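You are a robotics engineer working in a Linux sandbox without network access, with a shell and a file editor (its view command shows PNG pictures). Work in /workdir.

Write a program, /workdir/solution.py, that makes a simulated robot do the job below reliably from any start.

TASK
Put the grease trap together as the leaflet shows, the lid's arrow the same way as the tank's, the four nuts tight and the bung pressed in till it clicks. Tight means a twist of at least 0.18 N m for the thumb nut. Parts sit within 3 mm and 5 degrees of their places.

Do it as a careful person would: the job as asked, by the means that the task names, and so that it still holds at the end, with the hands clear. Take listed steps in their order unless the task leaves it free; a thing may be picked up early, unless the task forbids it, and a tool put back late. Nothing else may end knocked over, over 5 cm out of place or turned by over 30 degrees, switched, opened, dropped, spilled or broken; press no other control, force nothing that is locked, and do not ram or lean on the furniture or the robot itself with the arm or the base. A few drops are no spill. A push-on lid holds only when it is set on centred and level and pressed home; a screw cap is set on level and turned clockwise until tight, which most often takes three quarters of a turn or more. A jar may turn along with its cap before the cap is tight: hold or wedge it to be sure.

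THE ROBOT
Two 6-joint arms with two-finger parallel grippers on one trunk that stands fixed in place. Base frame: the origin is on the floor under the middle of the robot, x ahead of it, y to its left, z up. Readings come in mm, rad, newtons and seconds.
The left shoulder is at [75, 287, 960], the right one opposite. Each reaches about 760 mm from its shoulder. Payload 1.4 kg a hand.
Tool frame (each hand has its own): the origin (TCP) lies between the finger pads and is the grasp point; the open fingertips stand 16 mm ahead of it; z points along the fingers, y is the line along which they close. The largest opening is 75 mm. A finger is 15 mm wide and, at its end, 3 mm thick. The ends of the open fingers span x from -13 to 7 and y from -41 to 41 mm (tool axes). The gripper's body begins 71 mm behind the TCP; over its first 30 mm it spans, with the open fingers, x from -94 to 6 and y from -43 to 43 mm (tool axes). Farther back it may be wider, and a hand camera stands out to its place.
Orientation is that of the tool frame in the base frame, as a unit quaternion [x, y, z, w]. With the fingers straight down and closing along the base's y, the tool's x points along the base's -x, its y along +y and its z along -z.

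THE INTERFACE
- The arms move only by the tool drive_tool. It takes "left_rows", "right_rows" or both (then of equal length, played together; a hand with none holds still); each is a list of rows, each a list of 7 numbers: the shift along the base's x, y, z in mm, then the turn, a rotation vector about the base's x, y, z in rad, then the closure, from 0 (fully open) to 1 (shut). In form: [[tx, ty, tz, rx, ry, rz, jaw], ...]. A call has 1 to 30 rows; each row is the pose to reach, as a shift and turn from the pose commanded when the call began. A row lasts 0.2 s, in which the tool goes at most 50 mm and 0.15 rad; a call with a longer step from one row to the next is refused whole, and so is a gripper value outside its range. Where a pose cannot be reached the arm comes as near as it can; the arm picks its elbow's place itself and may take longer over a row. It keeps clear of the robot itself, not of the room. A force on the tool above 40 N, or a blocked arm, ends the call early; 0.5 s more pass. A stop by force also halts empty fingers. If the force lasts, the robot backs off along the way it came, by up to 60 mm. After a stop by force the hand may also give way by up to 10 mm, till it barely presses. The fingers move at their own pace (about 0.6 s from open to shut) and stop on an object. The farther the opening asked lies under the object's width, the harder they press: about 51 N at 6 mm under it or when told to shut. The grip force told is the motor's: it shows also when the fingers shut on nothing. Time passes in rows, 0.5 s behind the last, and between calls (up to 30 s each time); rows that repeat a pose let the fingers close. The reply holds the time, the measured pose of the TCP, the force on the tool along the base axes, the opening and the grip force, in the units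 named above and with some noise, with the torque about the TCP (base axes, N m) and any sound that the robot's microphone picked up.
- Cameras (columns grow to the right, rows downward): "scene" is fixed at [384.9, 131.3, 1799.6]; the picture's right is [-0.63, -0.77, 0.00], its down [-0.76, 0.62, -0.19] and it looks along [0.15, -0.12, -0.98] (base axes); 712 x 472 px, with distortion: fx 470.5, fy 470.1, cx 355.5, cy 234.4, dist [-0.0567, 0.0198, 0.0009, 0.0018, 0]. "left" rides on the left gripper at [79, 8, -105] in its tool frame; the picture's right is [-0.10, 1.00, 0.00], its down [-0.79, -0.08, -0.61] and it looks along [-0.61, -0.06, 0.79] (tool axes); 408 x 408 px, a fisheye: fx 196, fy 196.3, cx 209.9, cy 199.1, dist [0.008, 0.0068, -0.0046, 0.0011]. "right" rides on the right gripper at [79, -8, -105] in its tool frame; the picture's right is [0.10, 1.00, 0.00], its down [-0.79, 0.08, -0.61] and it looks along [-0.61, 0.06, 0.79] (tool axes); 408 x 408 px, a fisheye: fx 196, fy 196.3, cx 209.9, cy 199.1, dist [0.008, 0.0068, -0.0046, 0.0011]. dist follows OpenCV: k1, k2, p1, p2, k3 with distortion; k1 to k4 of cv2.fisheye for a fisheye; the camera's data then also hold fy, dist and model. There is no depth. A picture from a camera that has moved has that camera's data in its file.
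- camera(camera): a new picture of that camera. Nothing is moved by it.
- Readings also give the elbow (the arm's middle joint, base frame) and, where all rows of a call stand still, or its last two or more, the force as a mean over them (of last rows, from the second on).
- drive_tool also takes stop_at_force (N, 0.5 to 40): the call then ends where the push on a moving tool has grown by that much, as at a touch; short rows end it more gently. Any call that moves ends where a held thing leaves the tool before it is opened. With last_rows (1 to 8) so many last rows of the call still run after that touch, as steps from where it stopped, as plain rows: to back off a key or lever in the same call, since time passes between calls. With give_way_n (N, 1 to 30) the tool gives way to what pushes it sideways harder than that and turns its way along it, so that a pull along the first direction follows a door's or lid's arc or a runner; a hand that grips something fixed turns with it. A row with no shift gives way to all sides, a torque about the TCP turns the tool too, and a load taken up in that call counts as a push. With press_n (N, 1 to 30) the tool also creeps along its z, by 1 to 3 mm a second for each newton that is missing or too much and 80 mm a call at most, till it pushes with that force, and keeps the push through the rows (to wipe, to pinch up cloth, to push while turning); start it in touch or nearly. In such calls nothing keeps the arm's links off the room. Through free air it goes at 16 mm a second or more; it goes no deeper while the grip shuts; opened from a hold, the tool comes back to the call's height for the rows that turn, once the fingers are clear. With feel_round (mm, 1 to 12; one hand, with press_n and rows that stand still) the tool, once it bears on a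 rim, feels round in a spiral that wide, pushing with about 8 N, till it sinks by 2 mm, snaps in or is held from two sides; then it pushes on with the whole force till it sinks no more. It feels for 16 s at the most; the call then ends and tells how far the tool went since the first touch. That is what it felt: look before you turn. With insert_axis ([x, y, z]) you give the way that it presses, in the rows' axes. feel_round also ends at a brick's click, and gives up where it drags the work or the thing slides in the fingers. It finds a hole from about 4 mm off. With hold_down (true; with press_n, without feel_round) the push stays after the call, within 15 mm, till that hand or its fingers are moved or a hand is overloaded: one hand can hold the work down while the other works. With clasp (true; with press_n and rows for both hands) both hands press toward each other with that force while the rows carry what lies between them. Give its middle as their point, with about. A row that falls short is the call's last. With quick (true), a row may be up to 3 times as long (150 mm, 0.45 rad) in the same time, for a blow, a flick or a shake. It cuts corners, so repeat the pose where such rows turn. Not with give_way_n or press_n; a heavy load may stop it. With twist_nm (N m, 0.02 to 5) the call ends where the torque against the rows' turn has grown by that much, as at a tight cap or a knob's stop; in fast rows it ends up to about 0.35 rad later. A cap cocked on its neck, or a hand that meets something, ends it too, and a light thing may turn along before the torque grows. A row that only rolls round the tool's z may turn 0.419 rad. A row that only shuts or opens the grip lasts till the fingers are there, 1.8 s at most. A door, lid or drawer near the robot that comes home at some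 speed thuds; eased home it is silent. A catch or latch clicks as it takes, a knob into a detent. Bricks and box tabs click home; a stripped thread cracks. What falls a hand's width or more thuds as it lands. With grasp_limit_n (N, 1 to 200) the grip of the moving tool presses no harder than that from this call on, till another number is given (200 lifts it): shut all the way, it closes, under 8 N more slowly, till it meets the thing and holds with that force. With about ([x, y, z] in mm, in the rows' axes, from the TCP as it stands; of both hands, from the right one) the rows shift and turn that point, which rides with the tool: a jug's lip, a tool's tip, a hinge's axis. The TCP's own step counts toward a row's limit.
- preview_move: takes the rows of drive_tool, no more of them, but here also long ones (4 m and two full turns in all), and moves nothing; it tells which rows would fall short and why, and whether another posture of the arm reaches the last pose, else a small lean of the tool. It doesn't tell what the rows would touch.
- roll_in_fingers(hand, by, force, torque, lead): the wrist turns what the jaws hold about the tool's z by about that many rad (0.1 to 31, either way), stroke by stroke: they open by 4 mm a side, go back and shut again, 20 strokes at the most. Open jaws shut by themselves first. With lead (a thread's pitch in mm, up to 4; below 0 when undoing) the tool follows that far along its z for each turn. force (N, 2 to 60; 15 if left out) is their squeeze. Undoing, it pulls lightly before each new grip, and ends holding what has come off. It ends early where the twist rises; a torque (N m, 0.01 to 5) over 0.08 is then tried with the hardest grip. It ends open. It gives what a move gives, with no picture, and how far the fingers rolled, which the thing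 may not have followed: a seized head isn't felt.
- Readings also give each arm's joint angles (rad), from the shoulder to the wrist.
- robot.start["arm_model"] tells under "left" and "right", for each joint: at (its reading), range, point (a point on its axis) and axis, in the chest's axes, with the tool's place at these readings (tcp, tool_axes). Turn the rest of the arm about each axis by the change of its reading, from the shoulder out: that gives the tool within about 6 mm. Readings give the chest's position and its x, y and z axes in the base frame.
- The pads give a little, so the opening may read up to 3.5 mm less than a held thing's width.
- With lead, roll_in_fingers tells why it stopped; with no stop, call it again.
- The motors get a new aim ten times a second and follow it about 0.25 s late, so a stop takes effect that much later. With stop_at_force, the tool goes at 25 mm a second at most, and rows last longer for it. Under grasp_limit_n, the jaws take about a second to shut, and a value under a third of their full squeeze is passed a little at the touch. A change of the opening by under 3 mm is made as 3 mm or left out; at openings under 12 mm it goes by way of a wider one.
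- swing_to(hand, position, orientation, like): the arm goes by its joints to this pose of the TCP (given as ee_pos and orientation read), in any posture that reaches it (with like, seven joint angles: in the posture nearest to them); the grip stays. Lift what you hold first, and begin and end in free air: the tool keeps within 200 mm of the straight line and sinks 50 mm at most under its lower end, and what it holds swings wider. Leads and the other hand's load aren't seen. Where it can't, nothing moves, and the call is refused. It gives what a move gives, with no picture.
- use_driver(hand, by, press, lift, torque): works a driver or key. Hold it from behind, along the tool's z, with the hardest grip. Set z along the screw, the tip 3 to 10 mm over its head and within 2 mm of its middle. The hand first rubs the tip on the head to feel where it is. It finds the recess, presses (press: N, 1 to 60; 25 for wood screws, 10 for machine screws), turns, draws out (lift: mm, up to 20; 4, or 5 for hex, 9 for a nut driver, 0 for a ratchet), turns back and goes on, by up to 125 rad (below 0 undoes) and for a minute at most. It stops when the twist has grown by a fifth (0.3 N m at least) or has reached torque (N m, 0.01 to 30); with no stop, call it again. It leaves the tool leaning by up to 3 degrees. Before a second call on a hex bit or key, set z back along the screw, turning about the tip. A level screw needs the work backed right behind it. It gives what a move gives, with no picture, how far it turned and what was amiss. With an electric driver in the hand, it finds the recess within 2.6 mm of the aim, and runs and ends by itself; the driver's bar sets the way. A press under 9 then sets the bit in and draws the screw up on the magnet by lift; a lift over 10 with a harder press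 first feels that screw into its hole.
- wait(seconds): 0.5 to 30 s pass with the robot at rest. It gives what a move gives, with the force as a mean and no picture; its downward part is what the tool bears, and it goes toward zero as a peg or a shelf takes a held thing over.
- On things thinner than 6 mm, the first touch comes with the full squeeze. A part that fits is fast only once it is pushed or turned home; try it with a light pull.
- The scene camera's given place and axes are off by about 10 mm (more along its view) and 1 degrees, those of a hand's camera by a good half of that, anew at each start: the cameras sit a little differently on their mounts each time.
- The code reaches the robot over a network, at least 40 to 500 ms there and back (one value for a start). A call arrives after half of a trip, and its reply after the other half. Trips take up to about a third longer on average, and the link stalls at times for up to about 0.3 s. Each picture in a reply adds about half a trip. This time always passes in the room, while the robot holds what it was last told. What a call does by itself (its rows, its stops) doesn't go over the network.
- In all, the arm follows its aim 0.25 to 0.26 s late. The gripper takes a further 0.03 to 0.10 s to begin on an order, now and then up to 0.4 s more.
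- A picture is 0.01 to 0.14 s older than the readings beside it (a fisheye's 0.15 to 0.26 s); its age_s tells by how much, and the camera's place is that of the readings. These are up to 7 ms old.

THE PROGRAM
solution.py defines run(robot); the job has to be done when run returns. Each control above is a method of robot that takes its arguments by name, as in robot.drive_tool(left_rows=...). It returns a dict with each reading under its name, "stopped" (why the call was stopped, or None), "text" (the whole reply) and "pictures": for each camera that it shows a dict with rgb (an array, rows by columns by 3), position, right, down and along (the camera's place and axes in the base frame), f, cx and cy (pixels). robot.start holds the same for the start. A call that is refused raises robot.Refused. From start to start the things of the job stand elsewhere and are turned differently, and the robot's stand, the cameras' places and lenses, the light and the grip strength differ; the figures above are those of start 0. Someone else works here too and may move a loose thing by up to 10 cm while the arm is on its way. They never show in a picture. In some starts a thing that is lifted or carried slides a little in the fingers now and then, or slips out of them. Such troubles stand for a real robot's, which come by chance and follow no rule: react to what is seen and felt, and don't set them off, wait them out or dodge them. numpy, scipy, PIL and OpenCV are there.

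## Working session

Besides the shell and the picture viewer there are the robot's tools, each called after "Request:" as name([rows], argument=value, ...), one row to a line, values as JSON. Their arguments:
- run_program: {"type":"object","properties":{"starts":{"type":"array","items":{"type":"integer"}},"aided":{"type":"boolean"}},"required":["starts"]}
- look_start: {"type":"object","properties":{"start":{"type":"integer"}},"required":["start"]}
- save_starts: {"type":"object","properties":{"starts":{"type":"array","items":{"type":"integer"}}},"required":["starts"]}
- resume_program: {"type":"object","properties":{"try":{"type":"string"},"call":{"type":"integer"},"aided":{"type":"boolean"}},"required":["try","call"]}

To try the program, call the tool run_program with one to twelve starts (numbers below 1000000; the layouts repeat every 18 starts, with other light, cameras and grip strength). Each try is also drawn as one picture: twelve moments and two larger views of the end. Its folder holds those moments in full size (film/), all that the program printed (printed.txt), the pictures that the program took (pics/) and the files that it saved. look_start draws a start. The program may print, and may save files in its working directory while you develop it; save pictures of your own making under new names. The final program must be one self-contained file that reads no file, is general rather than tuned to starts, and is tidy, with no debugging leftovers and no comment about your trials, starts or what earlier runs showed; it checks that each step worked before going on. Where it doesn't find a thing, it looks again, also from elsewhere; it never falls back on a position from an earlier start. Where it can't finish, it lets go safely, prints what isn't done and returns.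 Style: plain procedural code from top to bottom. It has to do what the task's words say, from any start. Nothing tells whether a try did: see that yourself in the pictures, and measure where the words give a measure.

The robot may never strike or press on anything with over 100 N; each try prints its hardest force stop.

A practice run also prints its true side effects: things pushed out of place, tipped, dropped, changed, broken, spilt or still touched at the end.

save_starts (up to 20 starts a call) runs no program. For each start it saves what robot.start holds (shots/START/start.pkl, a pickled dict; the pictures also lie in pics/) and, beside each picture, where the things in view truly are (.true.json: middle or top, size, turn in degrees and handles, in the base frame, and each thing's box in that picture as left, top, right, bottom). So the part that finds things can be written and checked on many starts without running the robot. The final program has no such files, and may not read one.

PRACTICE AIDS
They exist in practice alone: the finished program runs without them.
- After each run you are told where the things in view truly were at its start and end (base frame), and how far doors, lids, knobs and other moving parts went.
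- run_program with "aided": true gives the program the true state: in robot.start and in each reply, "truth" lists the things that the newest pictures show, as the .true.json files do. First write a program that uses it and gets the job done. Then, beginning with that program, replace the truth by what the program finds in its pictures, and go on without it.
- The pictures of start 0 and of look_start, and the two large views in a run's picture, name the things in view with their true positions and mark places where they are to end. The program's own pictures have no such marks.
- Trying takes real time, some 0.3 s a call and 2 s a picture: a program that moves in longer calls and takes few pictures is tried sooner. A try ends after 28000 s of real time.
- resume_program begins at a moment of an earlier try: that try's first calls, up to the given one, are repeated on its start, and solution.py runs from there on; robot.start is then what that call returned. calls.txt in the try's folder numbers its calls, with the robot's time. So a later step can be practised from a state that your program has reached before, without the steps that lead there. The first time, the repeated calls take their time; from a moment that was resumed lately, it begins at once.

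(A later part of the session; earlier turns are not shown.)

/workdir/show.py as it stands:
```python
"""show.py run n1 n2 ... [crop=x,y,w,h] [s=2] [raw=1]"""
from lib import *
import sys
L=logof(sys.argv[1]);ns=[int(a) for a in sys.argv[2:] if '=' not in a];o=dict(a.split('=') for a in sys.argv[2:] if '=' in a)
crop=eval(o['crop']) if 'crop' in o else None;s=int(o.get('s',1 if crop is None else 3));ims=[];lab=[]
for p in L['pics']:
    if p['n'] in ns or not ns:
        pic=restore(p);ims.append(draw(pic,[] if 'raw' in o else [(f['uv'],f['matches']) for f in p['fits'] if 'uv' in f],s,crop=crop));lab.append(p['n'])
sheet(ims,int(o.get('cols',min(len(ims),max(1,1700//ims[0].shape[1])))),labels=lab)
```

View /workdir/v/b.png

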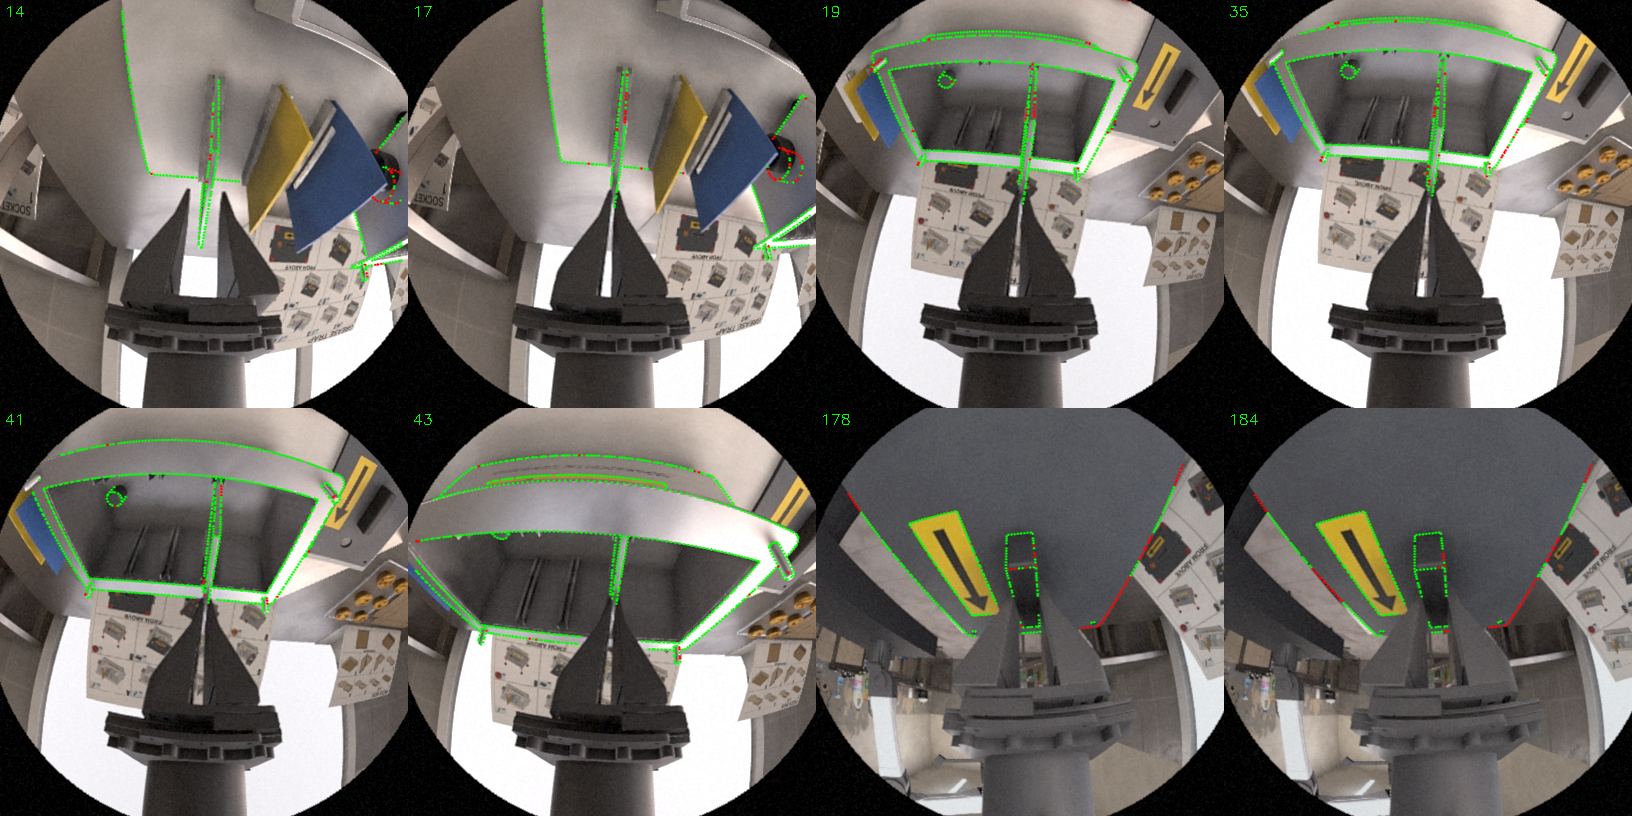

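View /workdir/v/a.png

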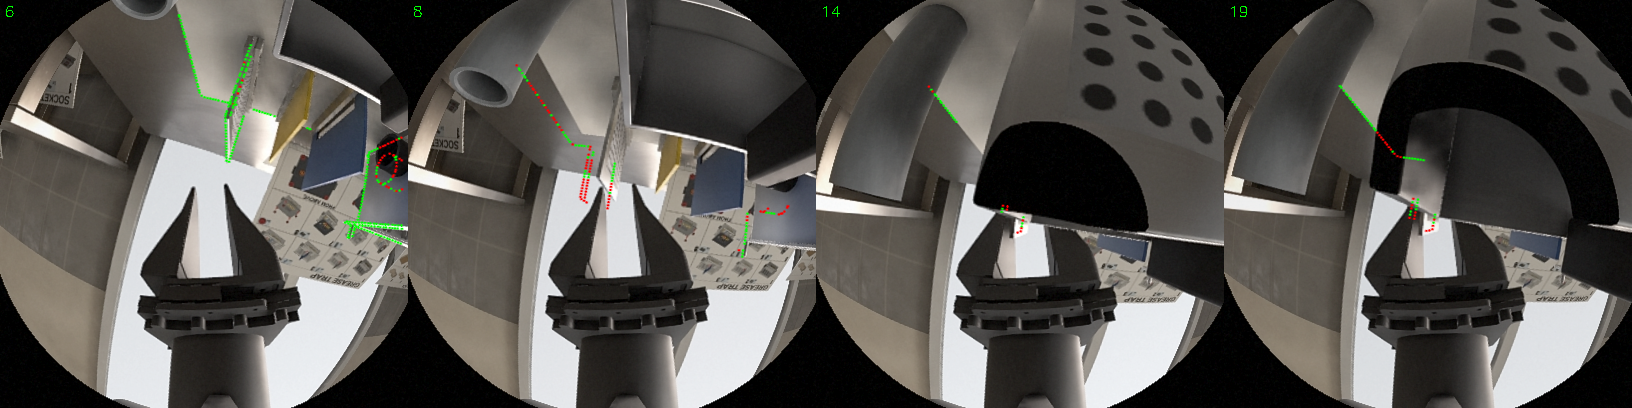

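```bash
cd /workdir && python3 show.py 016_start11 14 17 19 35 55 58 60 64 85 91 s=4 crop=180,40,70,220 raw=1 cols=10 && python3 -c "
import cv2;im=cv2.imread('v/a.png');cv2.imwrite('v/a.png',cv2.resize(im,None,fx=.68,fy=.9,interpolation=cv2.INTER_AREA))"
```

```text
(no output)
```

View /workdir/v/a.png

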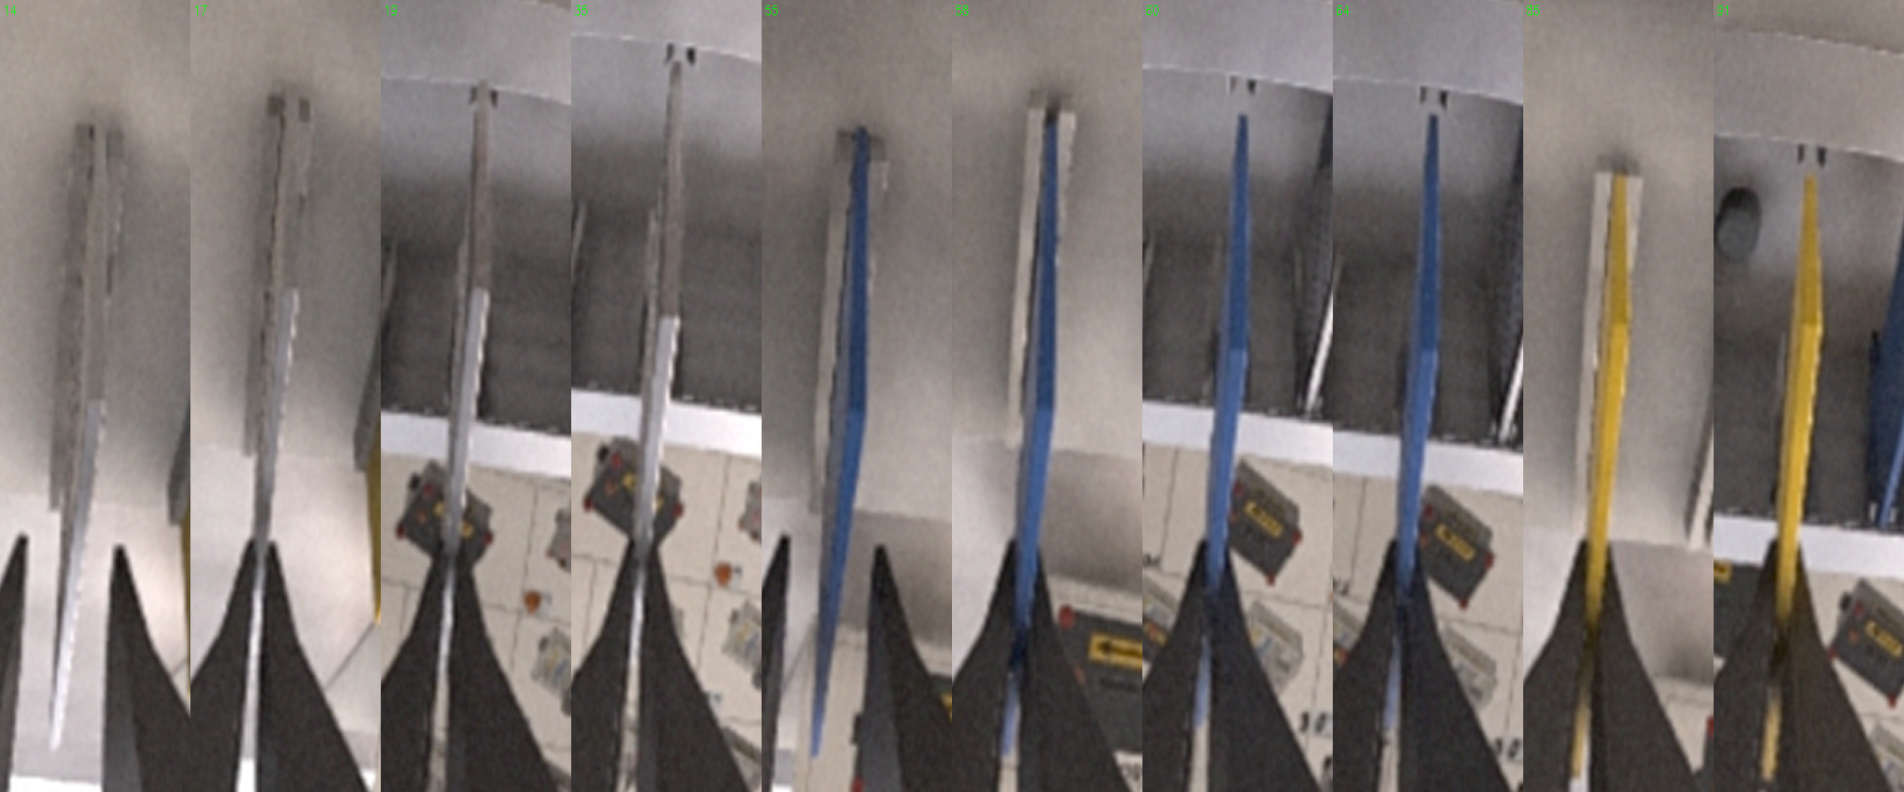

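```bash
cd /workdir && ls -la . src dev && wc -l src/*.py dev/*.py
```

```text
.:
total 5840
drwxr-xr-x 10 agent agent    4096 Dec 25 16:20 .
drwxr-xr-x 22 root  root     4096 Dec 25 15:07 ..
-rw-r--r--  1 agent agent    2449 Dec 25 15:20 ba0.py
-rw-r--r--  1 agent agent     587 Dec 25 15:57 build.py
drwxr-xr-x  2 agent agent    4096 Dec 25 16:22 dev
drwxr-xr-x  2 agent agent    4096 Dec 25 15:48 exp
-rw-r--r--  1 agent agent    6585 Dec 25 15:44 fing.pkl
-rw-r--r--  1 agent agent    3513 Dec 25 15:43 fing.py
-rw-r--r--  1 agent agent   10641 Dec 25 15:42 geo.pkl
-rw-r--r--  1 agent agent    5011 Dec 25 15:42 geo.py
-rw-r--r--  1 agent agent 5733564 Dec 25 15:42 geoF.pkl
-rw-r--r--  1 agent agent     839 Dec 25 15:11 kin.py
-rw-r--r--  1 agent agent    3038 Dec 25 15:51 lay.pkl
-rw-r--r--  1 agent agent    1921 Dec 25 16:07 lib.py
drwxr-xr-x  2 agent agent    4096 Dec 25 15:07 pics
drwxr-xr-x 21 agent agent    4096 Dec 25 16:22 runs
-rw-r--r--  1 agent agent     263 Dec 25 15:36 s1.py
-rw-r--r--  1 agent agent    1139 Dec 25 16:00 s10.py
-rw-r--r--  1 agent agent    1714 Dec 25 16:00 s11.py
-rw-r--r--  1 agent agent     813 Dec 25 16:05 s12.py
-rw-r--r--  1 agent agent     329 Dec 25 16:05 s13.py
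-rw-r--r--  1 agent agent    1848 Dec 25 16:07 s14.py
-rw-r--r--  1 agent agent    1975 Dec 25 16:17 s15.py
-rw-r--r--  1 agent agent    1058 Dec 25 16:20 s16.py
-rw-r--r--  1 agent agent    1579 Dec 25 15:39 s2.py
-rw-r--r--  1 agent agent    1285 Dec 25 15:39 s3.py
-rw-r--r--  1 agent agent     271 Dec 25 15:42 s4.py
-rw-r--r--  1 agent agent    1391 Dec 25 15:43 s5.py
-rw-r--r--  1 agent agent    1782 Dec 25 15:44 s6.py
-rw-r--r--  1 agent agent    1011 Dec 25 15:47 s7.py
-rw-r--r--  1 agent agent     512 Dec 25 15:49 s7b.py
-rw-r--r--  1 agent agent    1006 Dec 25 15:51 s8.py
-rw-r--r--  1 agent agent     505 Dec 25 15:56 s9.py
drwxr-xr-x 20 agent agent    4096 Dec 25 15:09 shots
-rw-r--r--  1 agent agent     605 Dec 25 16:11 show.py
-rw-r--r--  1 agent agent   62310 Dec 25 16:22 solution.py
drwxr-xr-x  2 agent agent    4096 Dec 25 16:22 src
drwxr-xr-x  3 agent agent    4096 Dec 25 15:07 start0
-rw-r--r--  1 agent agent    2123 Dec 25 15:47 tl.py
drwxr-xr-x  2 agent agent    4096 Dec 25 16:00 v
-rw-r--r--  1 agent agent    2004 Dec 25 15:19 vis0.py

dev:
total 36
drwxr-xr-x  2 agent agent 4096 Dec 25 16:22 .
drwxr-xr-x 10 agent agent 4096 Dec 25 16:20 ..
-rw-r--r--  1 agent agent  314 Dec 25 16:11 common.py
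-rw-r--r--  1 agent agent 2037 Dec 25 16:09 n1.py
-rw-r--r--  1 agent agent 1045 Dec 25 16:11 n2.py
-rw-r--r--  1 agent agent  264 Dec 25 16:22 p1.py
-rw-r--r--  1 agent agent 1495 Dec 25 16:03 t1.py
-rw-r--r--  1 agent agent 4819 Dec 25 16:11 wrap.py

src:
total 80
drwxr-xr-x  2 agent agent  4096 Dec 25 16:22 .
drwxr-xr-x 10 agent agent  4096 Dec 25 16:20 ..
-rw-r--r--  1 agent agent  1842 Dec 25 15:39 a_math.py
-rw-r--r--  1 agent agent  3760 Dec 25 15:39 b_shapes.py
-rw-r--r--  1 agent agent  8721 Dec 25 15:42 c_vision.py
-rw-r--r--  1 agent agent  9613 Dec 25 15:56 d_things.py
-rw-r--r--  1 agent agent  8279 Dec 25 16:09 e_filter.py
-rw-r--r--  1 agent agent 10058 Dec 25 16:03 f_motion.py
-rw-r--r--  1 agent agent  3978 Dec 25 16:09 g_survey.py
-rw-r--r--  1 agent agent  7492 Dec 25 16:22 h_grip.py
-rw-r--r--  1 agent agent  3465 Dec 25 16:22 i_steps.py
   74 src/a_math.py
   95 src/b_shapes.py
  164 src/c_vision.py
  178 src/d_things.py
  201 src/e_filter.py
  210 src/f_motion.py
   79 src/g_survey.py
  171 src/h_grip.py
   75 src/i_steps.py
    4 dev/common.py
   33 dev/n1.py
   15 dev/n2.py
    7 dev/p1.py
   24 dev/t1.py
   72 dev/wrap.py
 1402 total
```

```bash
cd /workdir && cat src/a_math.py src/b_shapes.py src/c_vision.py
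```

```text
"""Assembles the grease trap: screen, baffle, weir, strainer, pipe, lid, four thumb nuts, bung.

Lengths are in mm, angles in rad, poses are 4 x 4 matrices.  Every thing is found by fitting the
edges of its known shape to the pictures.  One Kalman filter holds the poses of the things and the
errors of the arms and cameras, so each picture also makes the next move more exact.
"""
import cv2
import numpy as np
from scipy.ndimage import gaussian_filter1d
from scipy.spatial import ConvexHull
from scipy.spatial.transform import Rotation

DEG = np.pi / 180
UP = np.array([0., 0., 1.])
RANDOM = np.random.default_rng(1)


# ---------------------------------------------------------------- poses

def rot_x(a):
    c, s = np.cos(a), np.sin(a)
    return np.array([[1, 0, 0], [0, c, -s], [0, s, c]])


def rot_y(a):
    c, s = np.cos(a), np.sin(a)
    return np.array([[c, 0, s], [0, 1, 0], [-s, 0, c]])


def rot_z(a):
    c, s = np.cos(a), np.sin(a)
    return np.array([[c, -s, 0], [s, c, 0], [0, 0, 1]])


def pose(p=(0, 0, 0), R=np.eye(3)):
    M = np.eye(4)
    M[:3, :3], M[:3, 3] = R, p
    return M


def inverse(M):
    return pose(-M[:3, :3].T @ M[:3, 3], M[:3, :3].T)


def apply(M, points):
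    return np.asarray(points, float) @ M[:3, :3].T + M[:3, 3]


def nudge(v):
    """The pose that shifts by v[:3] and turns by the rotation vector v[3:]."""
    return pose(v[:3], cv2.Rodrigues(np.array(v[3:6], float))[0])


def turn_vector(R):
    return Rotation.from_matrix(R).as_rotvec()


def between(A, B):
    """The nudge, in the axes of A, that takes A to B."""
    M = inverse(A) @ B
    return np.r_[M[:3, 3], turn_vector(M[:3, :3])]


def unit(v):
    return v / (np.linalg.norm(v, axis=-1, keepdims=True) + 1e-12)


def heading(v):
    return np.arctan2(v[1], v[0])


def wrap(a):
    return (a + np.pi) % (2 * np.pi) - np.pi


# ---------------------------------------------------------------- shapes
# A shape has edge samples, to be found in pictures, and convex solids, which hide and obstruct.
# Sample columns: point, tangent, normals of both faces, widths of both faces, length, kind, colour.

SHARP, SMOOTH, PRINTED = 0, 1, 2
ANY, RED, ORANGE = (0, 0, 0), (1, -.6, -.4), (.8, 0, -.8)
YELLOW, BLUE, DARK = (.5, .5, -1), (-1, 0, 1), (-.58, -.58, -.58)


def edge(a, b, n1, n2, w1, w2, kind, colour):
    length = np.linalg.norm(b - a)
    count = int(length / 2.03) + 1
    points = a + np.outer((np.arange(count) + .5) / count, b - a)
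    rest = np.r_[(b - a) / length, n1, n2, w1, w2, length / count, kind, colour]
    return np.hstack([points, np.tile(rest, (count, 1))])


def rectangle(x0, x1, y0, y1, radius=0):
    corners = []
    for k, (x, y) in enumerate([(x1 - radius, y1 - radius), (x0 + radius, y1 - radius),
                                (x0 + radius, y0 + radius), (x1 - radius, y0 + radius)]):
        for a in (k + np.linspace(0, 1, 6 if radius else 1)) * np.pi / 2:
            corners.append((x + radius * np.cos(a), y + radius * np.sin(a)))
    return np.array(corners)


def circle(radius, x=0, y=0, sides=28):
    a = np.arange(sides) * 2 * np.pi / sides
    return np.c_[x + radius * np.cos(a), y + radius * np.sin(a)]


def outline_edges(outline, z0, z1, colour=ANY, top=True, bottom=True, upright=True, rim=99):
    """Edges of an upright prism; a clockwise outline is a hole, and z0 == z1 is a printed mark."""
    ring = np.c_[outline, np.zeros(len(outline))]
    along = np.roll(ring, -1, 0) - ring
    size = np.linalg.norm(along, axis=1)
    out = np.cross(unit(along), UP)
    rim = min(rim, np.ptp(outline, axis=0).min())
    parts = []
    for k, a in enumerate(ring):
        b = a + along[k]
        if top:
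            kind = PRINTED if z0 == z1 else SHARP
            parts.append(edge(a + z1 * UP, b + z1 * UP, UP, out[k], rim, z1 - z0, kind, colour))
        if bottom and z1 > z0:
            parts.append(edge(a + z0 * UP, b + z0 * UP, -UP, out[k], rim, z1 - z0, SHARP, colour))
        if upright and z1 > z0:
            kind = SMOOTH if out[k] @ out[k - 1] > .8 else SHARP
            parts.append(edge(a + z0 * UP, a + z1 * UP, out[k - 1], out[k], size[k - 1], size[k], kind, colour))
    return np.vstack(parts)


def hull(points):
    planes = ConvexHull(points).equations
    return planes[np.unique(planes.round(4), axis=0, return_index=True)[1]]


def block(outline, z0, z1):
    return hull([(x, y, z) for x, y in outline for z in (z0, z1)])


def shape(edges=(), solids=()):
    return {"edges": np.vstack([np.zeros((0, 19)), *edges]), "solids": list(solids)}


def prism(outline, z0, z1, colour=ANY, **which):
    return shape([outline_edges(outline, z0, z1, colour, **which)],
                 [block(outline[::2] if len(outline) > 20 else outline, z0, z1)])


def mark(outline, z, colour=ANY):
    return shape([outline_edges(outline, z, z, colour)])


def rim(outline, z0, z1, width=99):
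    return shape([outline_edges(outline[::-1], z0, z1, bottom=False, upright=False, rim=width)])


def walls(x0, y0, x1, y1, z0, z1):
    """Four solids that leave the middle, 2 * x0 by 2 * y0, free."""
    return shape(solids=[block(rectangle(*r), z0, z1) for r in
                         [(x0, x1, -y1, y1), (-x1, -x0, -y1, y1), (-x1, x1, y0, y1), (-x1, x1, -y1, -y0)]])


def placed(M, part):
    edges, R = part["edges"].copy(), M[:3, :3]
    edges[:, :12] = (edges[:, :12].reshape(-1, 3) @ R.T).reshape(-1, 12)
    edges[:, :3] += M[:3, 3]
    return shape([edges], [planes @ inverse(M) for planes in part["solids"]])


def joined(*parts):
    return shape([p["edges"] for p in parts], [s for p in parts for s in p["solids"]])


# ---------------------------------------------------------------- edges in pictures

def camera_pose(picture):
    u, _, v = np.linalg.svd(np.column_stack([picture["right"], picture["down"], picture["along"]]))
    return pose(picture["position"], u @ v)


def project(picture, X):
    """Pixels of points given in the camera's frame."""
    k = picture["dist"]
    if picture.get("model") == "fisheye":
        r = np.hypot(X[..., 0], X[..., 1]) + 1e-9
        t = np.arctan2(r, X[..., 2])
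        s = t * np.polyval([k[3], k[2], k[1], k[0], 1], t * t) / r
        x, y = X[..., 0] * s, X[..., 1] * s
    else:
        a, b = X[..., 0] / X[..., 2], X[..., 1] / X[..., 2]
        r2 = a * a + b * b
        s = np.polyval([k[4], k[1], k[0], 1], r2)
        x = a * s + 2 * k[2] * a * b + k[3] * (r2 + 2 * a * a)
        y = b * s + k[2] * (r2 + 2 * b * b) + 2 * k[3] * a * b
    return np.stack([picture["cx"] + picture["f"] * x, picture["cy"] + picture["fy"] * y], -1)


def hidden(points, solids, margin):
    """Which points (camera frame) lie behind one of the solids, grown by the margin."""
    if not solids or not len(points):
        return np.zeros(len(points), bool)
    planes = np.vstack(solids)
    first = np.cumsum([0] + [len(s) for s in solids[:-1]])
    slope = points @ planes[:, :3].T + 1e-9
    t = (margin - planes[:, 3]) / slope
    enter = np.maximum.reduceat(np.where(slope < 0, t, 0), first, axis=1)
    leave = np.minimum.reduceat(np.where(slope > 0, t, 1), first, axis=1)
    return (enter < leave).any(1)


def in_picture(picture, X, uv, border=6):
    height, width = picture["rgb"].shape[:2]
    inside = (uv > border).all(-1) & (uv < (width - border, height - border)).all(-1)
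    if picture.get("model") == "fisheye":
        return inside & (np.hypot(uv[..., 0] - picture["cx"], uv[..., 1] - picture["cy"]) < 1.09 * picture["f"])
    return inside & (X[..., 2] > 0)


def visible_samples(picture, part, M, blockers, spacing=3.):
    """The samples of a shape at pose M (camera frame) that should show, about `spacing` pixels apart."""
    seen = placed(M, part)
    e = seen["edges"]
    X, kind = e[:, :3], e[:, 15]
    sight, scale = -unit(X), picture["f"] / np.linalg.norm(X, axis=1)
    face1, face2 = (sight * e[:, 6:9]).sum(1), (sight * e[:, 9:12]).sum(1)
    contour = np.where(kind == PRINTED, face1 > .08, face1 * face2 < 0)
    crease = (kind == SHARP) & (np.minimum(face1 * e[:, 12], face2 * e[:, 13]) * scale > 2.5)
    uv = project(picture, X)
    step = (project(picture, X + .1 * e[:, 3:6]) - uv) * 10
    pixels = np.linalg.norm(step, axis=1) * e[:, 14]
    ids = np.flatnonzero((contour | crease) & in_picture(picture, X, uv))
    ids = ids[np.diff(np.floor(np.cumsum(pixels[ids]) / spacing), prepend=0) > 0]
    ids = ids[~hidden(X[ids], seen["solids"], -.25)]
    ids = ids[~hidden(X[ids], blockers, 0)]
    normal = unit(step[ids]) @ [[0, 1], [-1, 0]]
    outward = np.where(kind[ids, None] == PRINTED, 0, e[ids, 6:9]) + e[ids, 9:12]
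    normal *= np.sign(((project(picture, X[ids] + .1 * outward) - uv[ids]) * normal).sum(1) + 1e-12)[:, None]
    jacobian = np.stack([((project(picture, apply(M @ nudge(d), part["edges"][ids, :3])) - uv[ids]) * normal).sum(1)
                         for d in np.eye(6) * 1e-4], 1) * 1e4
    return {"ids": ids, "uv": uv[ids], "normal": normal, "jacobian": jacobian,
            "colour": e[ids, 16:19] * contour[ids, None], "weight": np.where(contour[ids], 1, .6)}


def edge_peaks(picture, samples, reach):
    """Offsets (pixels) and strengths of the edges that cross each sample's normal."""
    if "float" not in picture:
        picture["float"] = picture["rgb"].astype(np.float32)
    r = np.arange(-reach - 3, reach + 3.01, .5)
    normal = samples["normal"][:, None]
    line = samples["uv"][:, None] + r[:, None] * normal
    profile = 0
    for k in (-1.6, -.55, .55, 1.6):
        at = (line + k * normal @ [[0, 1], [-1, 0]]).astype(np.float32)
        profile = profile + cv2.remap(picture["float"], at, None, cv2.INTER_LINEAR, borderMode=cv2.BORDER_REPLICATE) / 4
    slope = gaussian_filter1d(profile, 1.3, axis=1, order=1) * 2
    signed = np.maximum(-(slope * samples["colour"][:, None]).sum(2), 0)
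    e = np.where(samples["colour"].any(1)[:, None], signed, np.linalg.norm(slope, axis=2))
    before, here, after = e[:, 5:-7], e[:, 6:-6], e[:, 7:-5]
    peak = (here > before) & (here >= after)
    offset = r[6:-6] + np.where(peak, .25 * (after - before) / (2 * here - before - after + 1e-6), 0)
    strongest = cv2.dilate(e, np.ones((1, 17), np.uint8))[:, 6:-6]
    strength = peak * here ** 2 / (here ** 2 + 5. ** 2) * np.sqrt(here / (strongest + 1e-6))
    order = np.argsort(-strength, axis=1)[:, :3 + reach // 2]
    return np.take_along_axis(offset, order, 1), np.take_along_axis(strength, order, 1)


def edge_odds(offset, strength, shift, blur, reach):
    """How much likelier than clutter each peak is for a sample that lies `shift` along its normal."""
    clutter = (strength.sum(-1, keepdims=True) + 1) / (2 * reach + 6)
    return strength * np.exp(-.5 * ((offset - shift) / blur) ** 2) / (2.5 * blur * clutter)


def search_edges(picture, samples, mean, cov):
    """Tries many nudges around the expected one and gives the best few that differ."""
    J = samples["jacobian"]
    spread = np.sqrt(np.quantile(((J @ cov) * J).sum(1), .8))
    reach = int(np.clip(3.5 * spread + 3, 5, 60))
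    offset, strength = edge_peaks(picture, samples, reach)
    grid = np.arange(-reach, reach + .01, .5)
    prior, metric, worth = np.linalg.inv(cov), J.T @ J / len(J), min(.3, 60 / len(J))
    tries = mean + np.vstack([np.zeros(6), RANDOM.multivariate_normal(np.zeros(6), 1.5 * cov, 3000)])
    blur = max(spread / 4, 1.2)
    for level in range(12):
        odds = edge_odds(offset[:, None], strength[:, None], grid[None, :, None], blur, reach).sum(2)
        table = np.pad(np.log(.4 + odds) * samples["weight"][:, None], ((0, 0), (1, 1)), constant_values=-.5)
        cells = np.clip(np.rint(2 * (tries @ J.T + reach)).astype(int) + 1, 0, len(grid) + 1)
        score = worth * table[np.arange(len(J)), cells].sum(1) - .5 * (((tries - mean) @ prior) * (tries - mean)).sum(1)
        order, best = np.argsort(-score)[:600], []
        while len(order) and len(best) < 12:
            best.append(tries[order[0]])
            apart = tries[order] - best[-1]
            order = order[((apart @ metric) * apart).sum(1) > (1.2 * blur) ** 2]
        if blur <= 1.2 and level >= 2:
            break
        local = np.linalg.inv(prior + metric / (.6 * blur) ** 2)
        steps = RANDOM.multivariate_normal(np.zeros(6), local, 120) * np.linspace(0, 1.3, 120)[:, None]
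        tries = (np.array(best)[:, None] + steps).reshape(-1, 6)
        blur = max(blur * .75, 1.2)
    return best[:4]


def refine_edges(picture, part, expected, M, prior, blockers):
    """Settles the pose M on the nearest edges; None if too little of the shape shows."""
    for blurs in ((1.6, 1.3, 1.1, 1.), (.9, .8, .7, .7, .7)):
        samples = visible_samples(picture, part, M, blockers)
        J, step = samples["jacobian"], np.zeros(6)
        if len(J) < 8:
            return None
        offset, strength = edge_peaks(picture, samples, 5)
        worth, away = min(.3, 60 / len(J)), between(expected, M)
        for blur in blurs:
            odds = edge_odds(offset, strength, (J @ step)[:, None], blur, 5)
            match = odds.sum(1) / (.4 + odds.sum(1))
            target = (odds * offset).sum(1) / (odds.sum(1) + 1e-9)
            weight = match * samples["weight"] * worth / .5 ** 2
            information = (J.T * weight) @ J
            pull = (J.T * weight) @ target
            step = np.linalg.solve(information + prior, pull - prior @ away)
        M = M @ nudge(step)
    away = between(expected, M)
    return {"pose": M, "information": information, "pull": pull - information @ step, "count": len(J),
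            "match": np.average(match, weights=samples["weight"]), "samples": samples,
            "residual": target - J @ step, "matches": match,
            "score": worth * np.log(.4 + odds.sum(1)) @ samples["weight"] - .5 * away @ prior @ away}


def fit_shape(picture, part, expected, cov, blockers):
    """Finds a shape near its expected pose (camera frame); cov is that of a nudge in its own axes."""
    samples = visible_samples(picture, part, expected, blockers, 4.)
    if len(samples["ids"]) < 8:
        return None
    prior = np.linalg.inv(cov)
    fits = [refine_edges(picture, part, expected, expected @ nudge(v), prior, blockers)
            for v in search_edges(picture, samples, np.zeros(6), cov)]
    return max(filter(None, fits), key=lambda fit: fit["score"], default=None)
```

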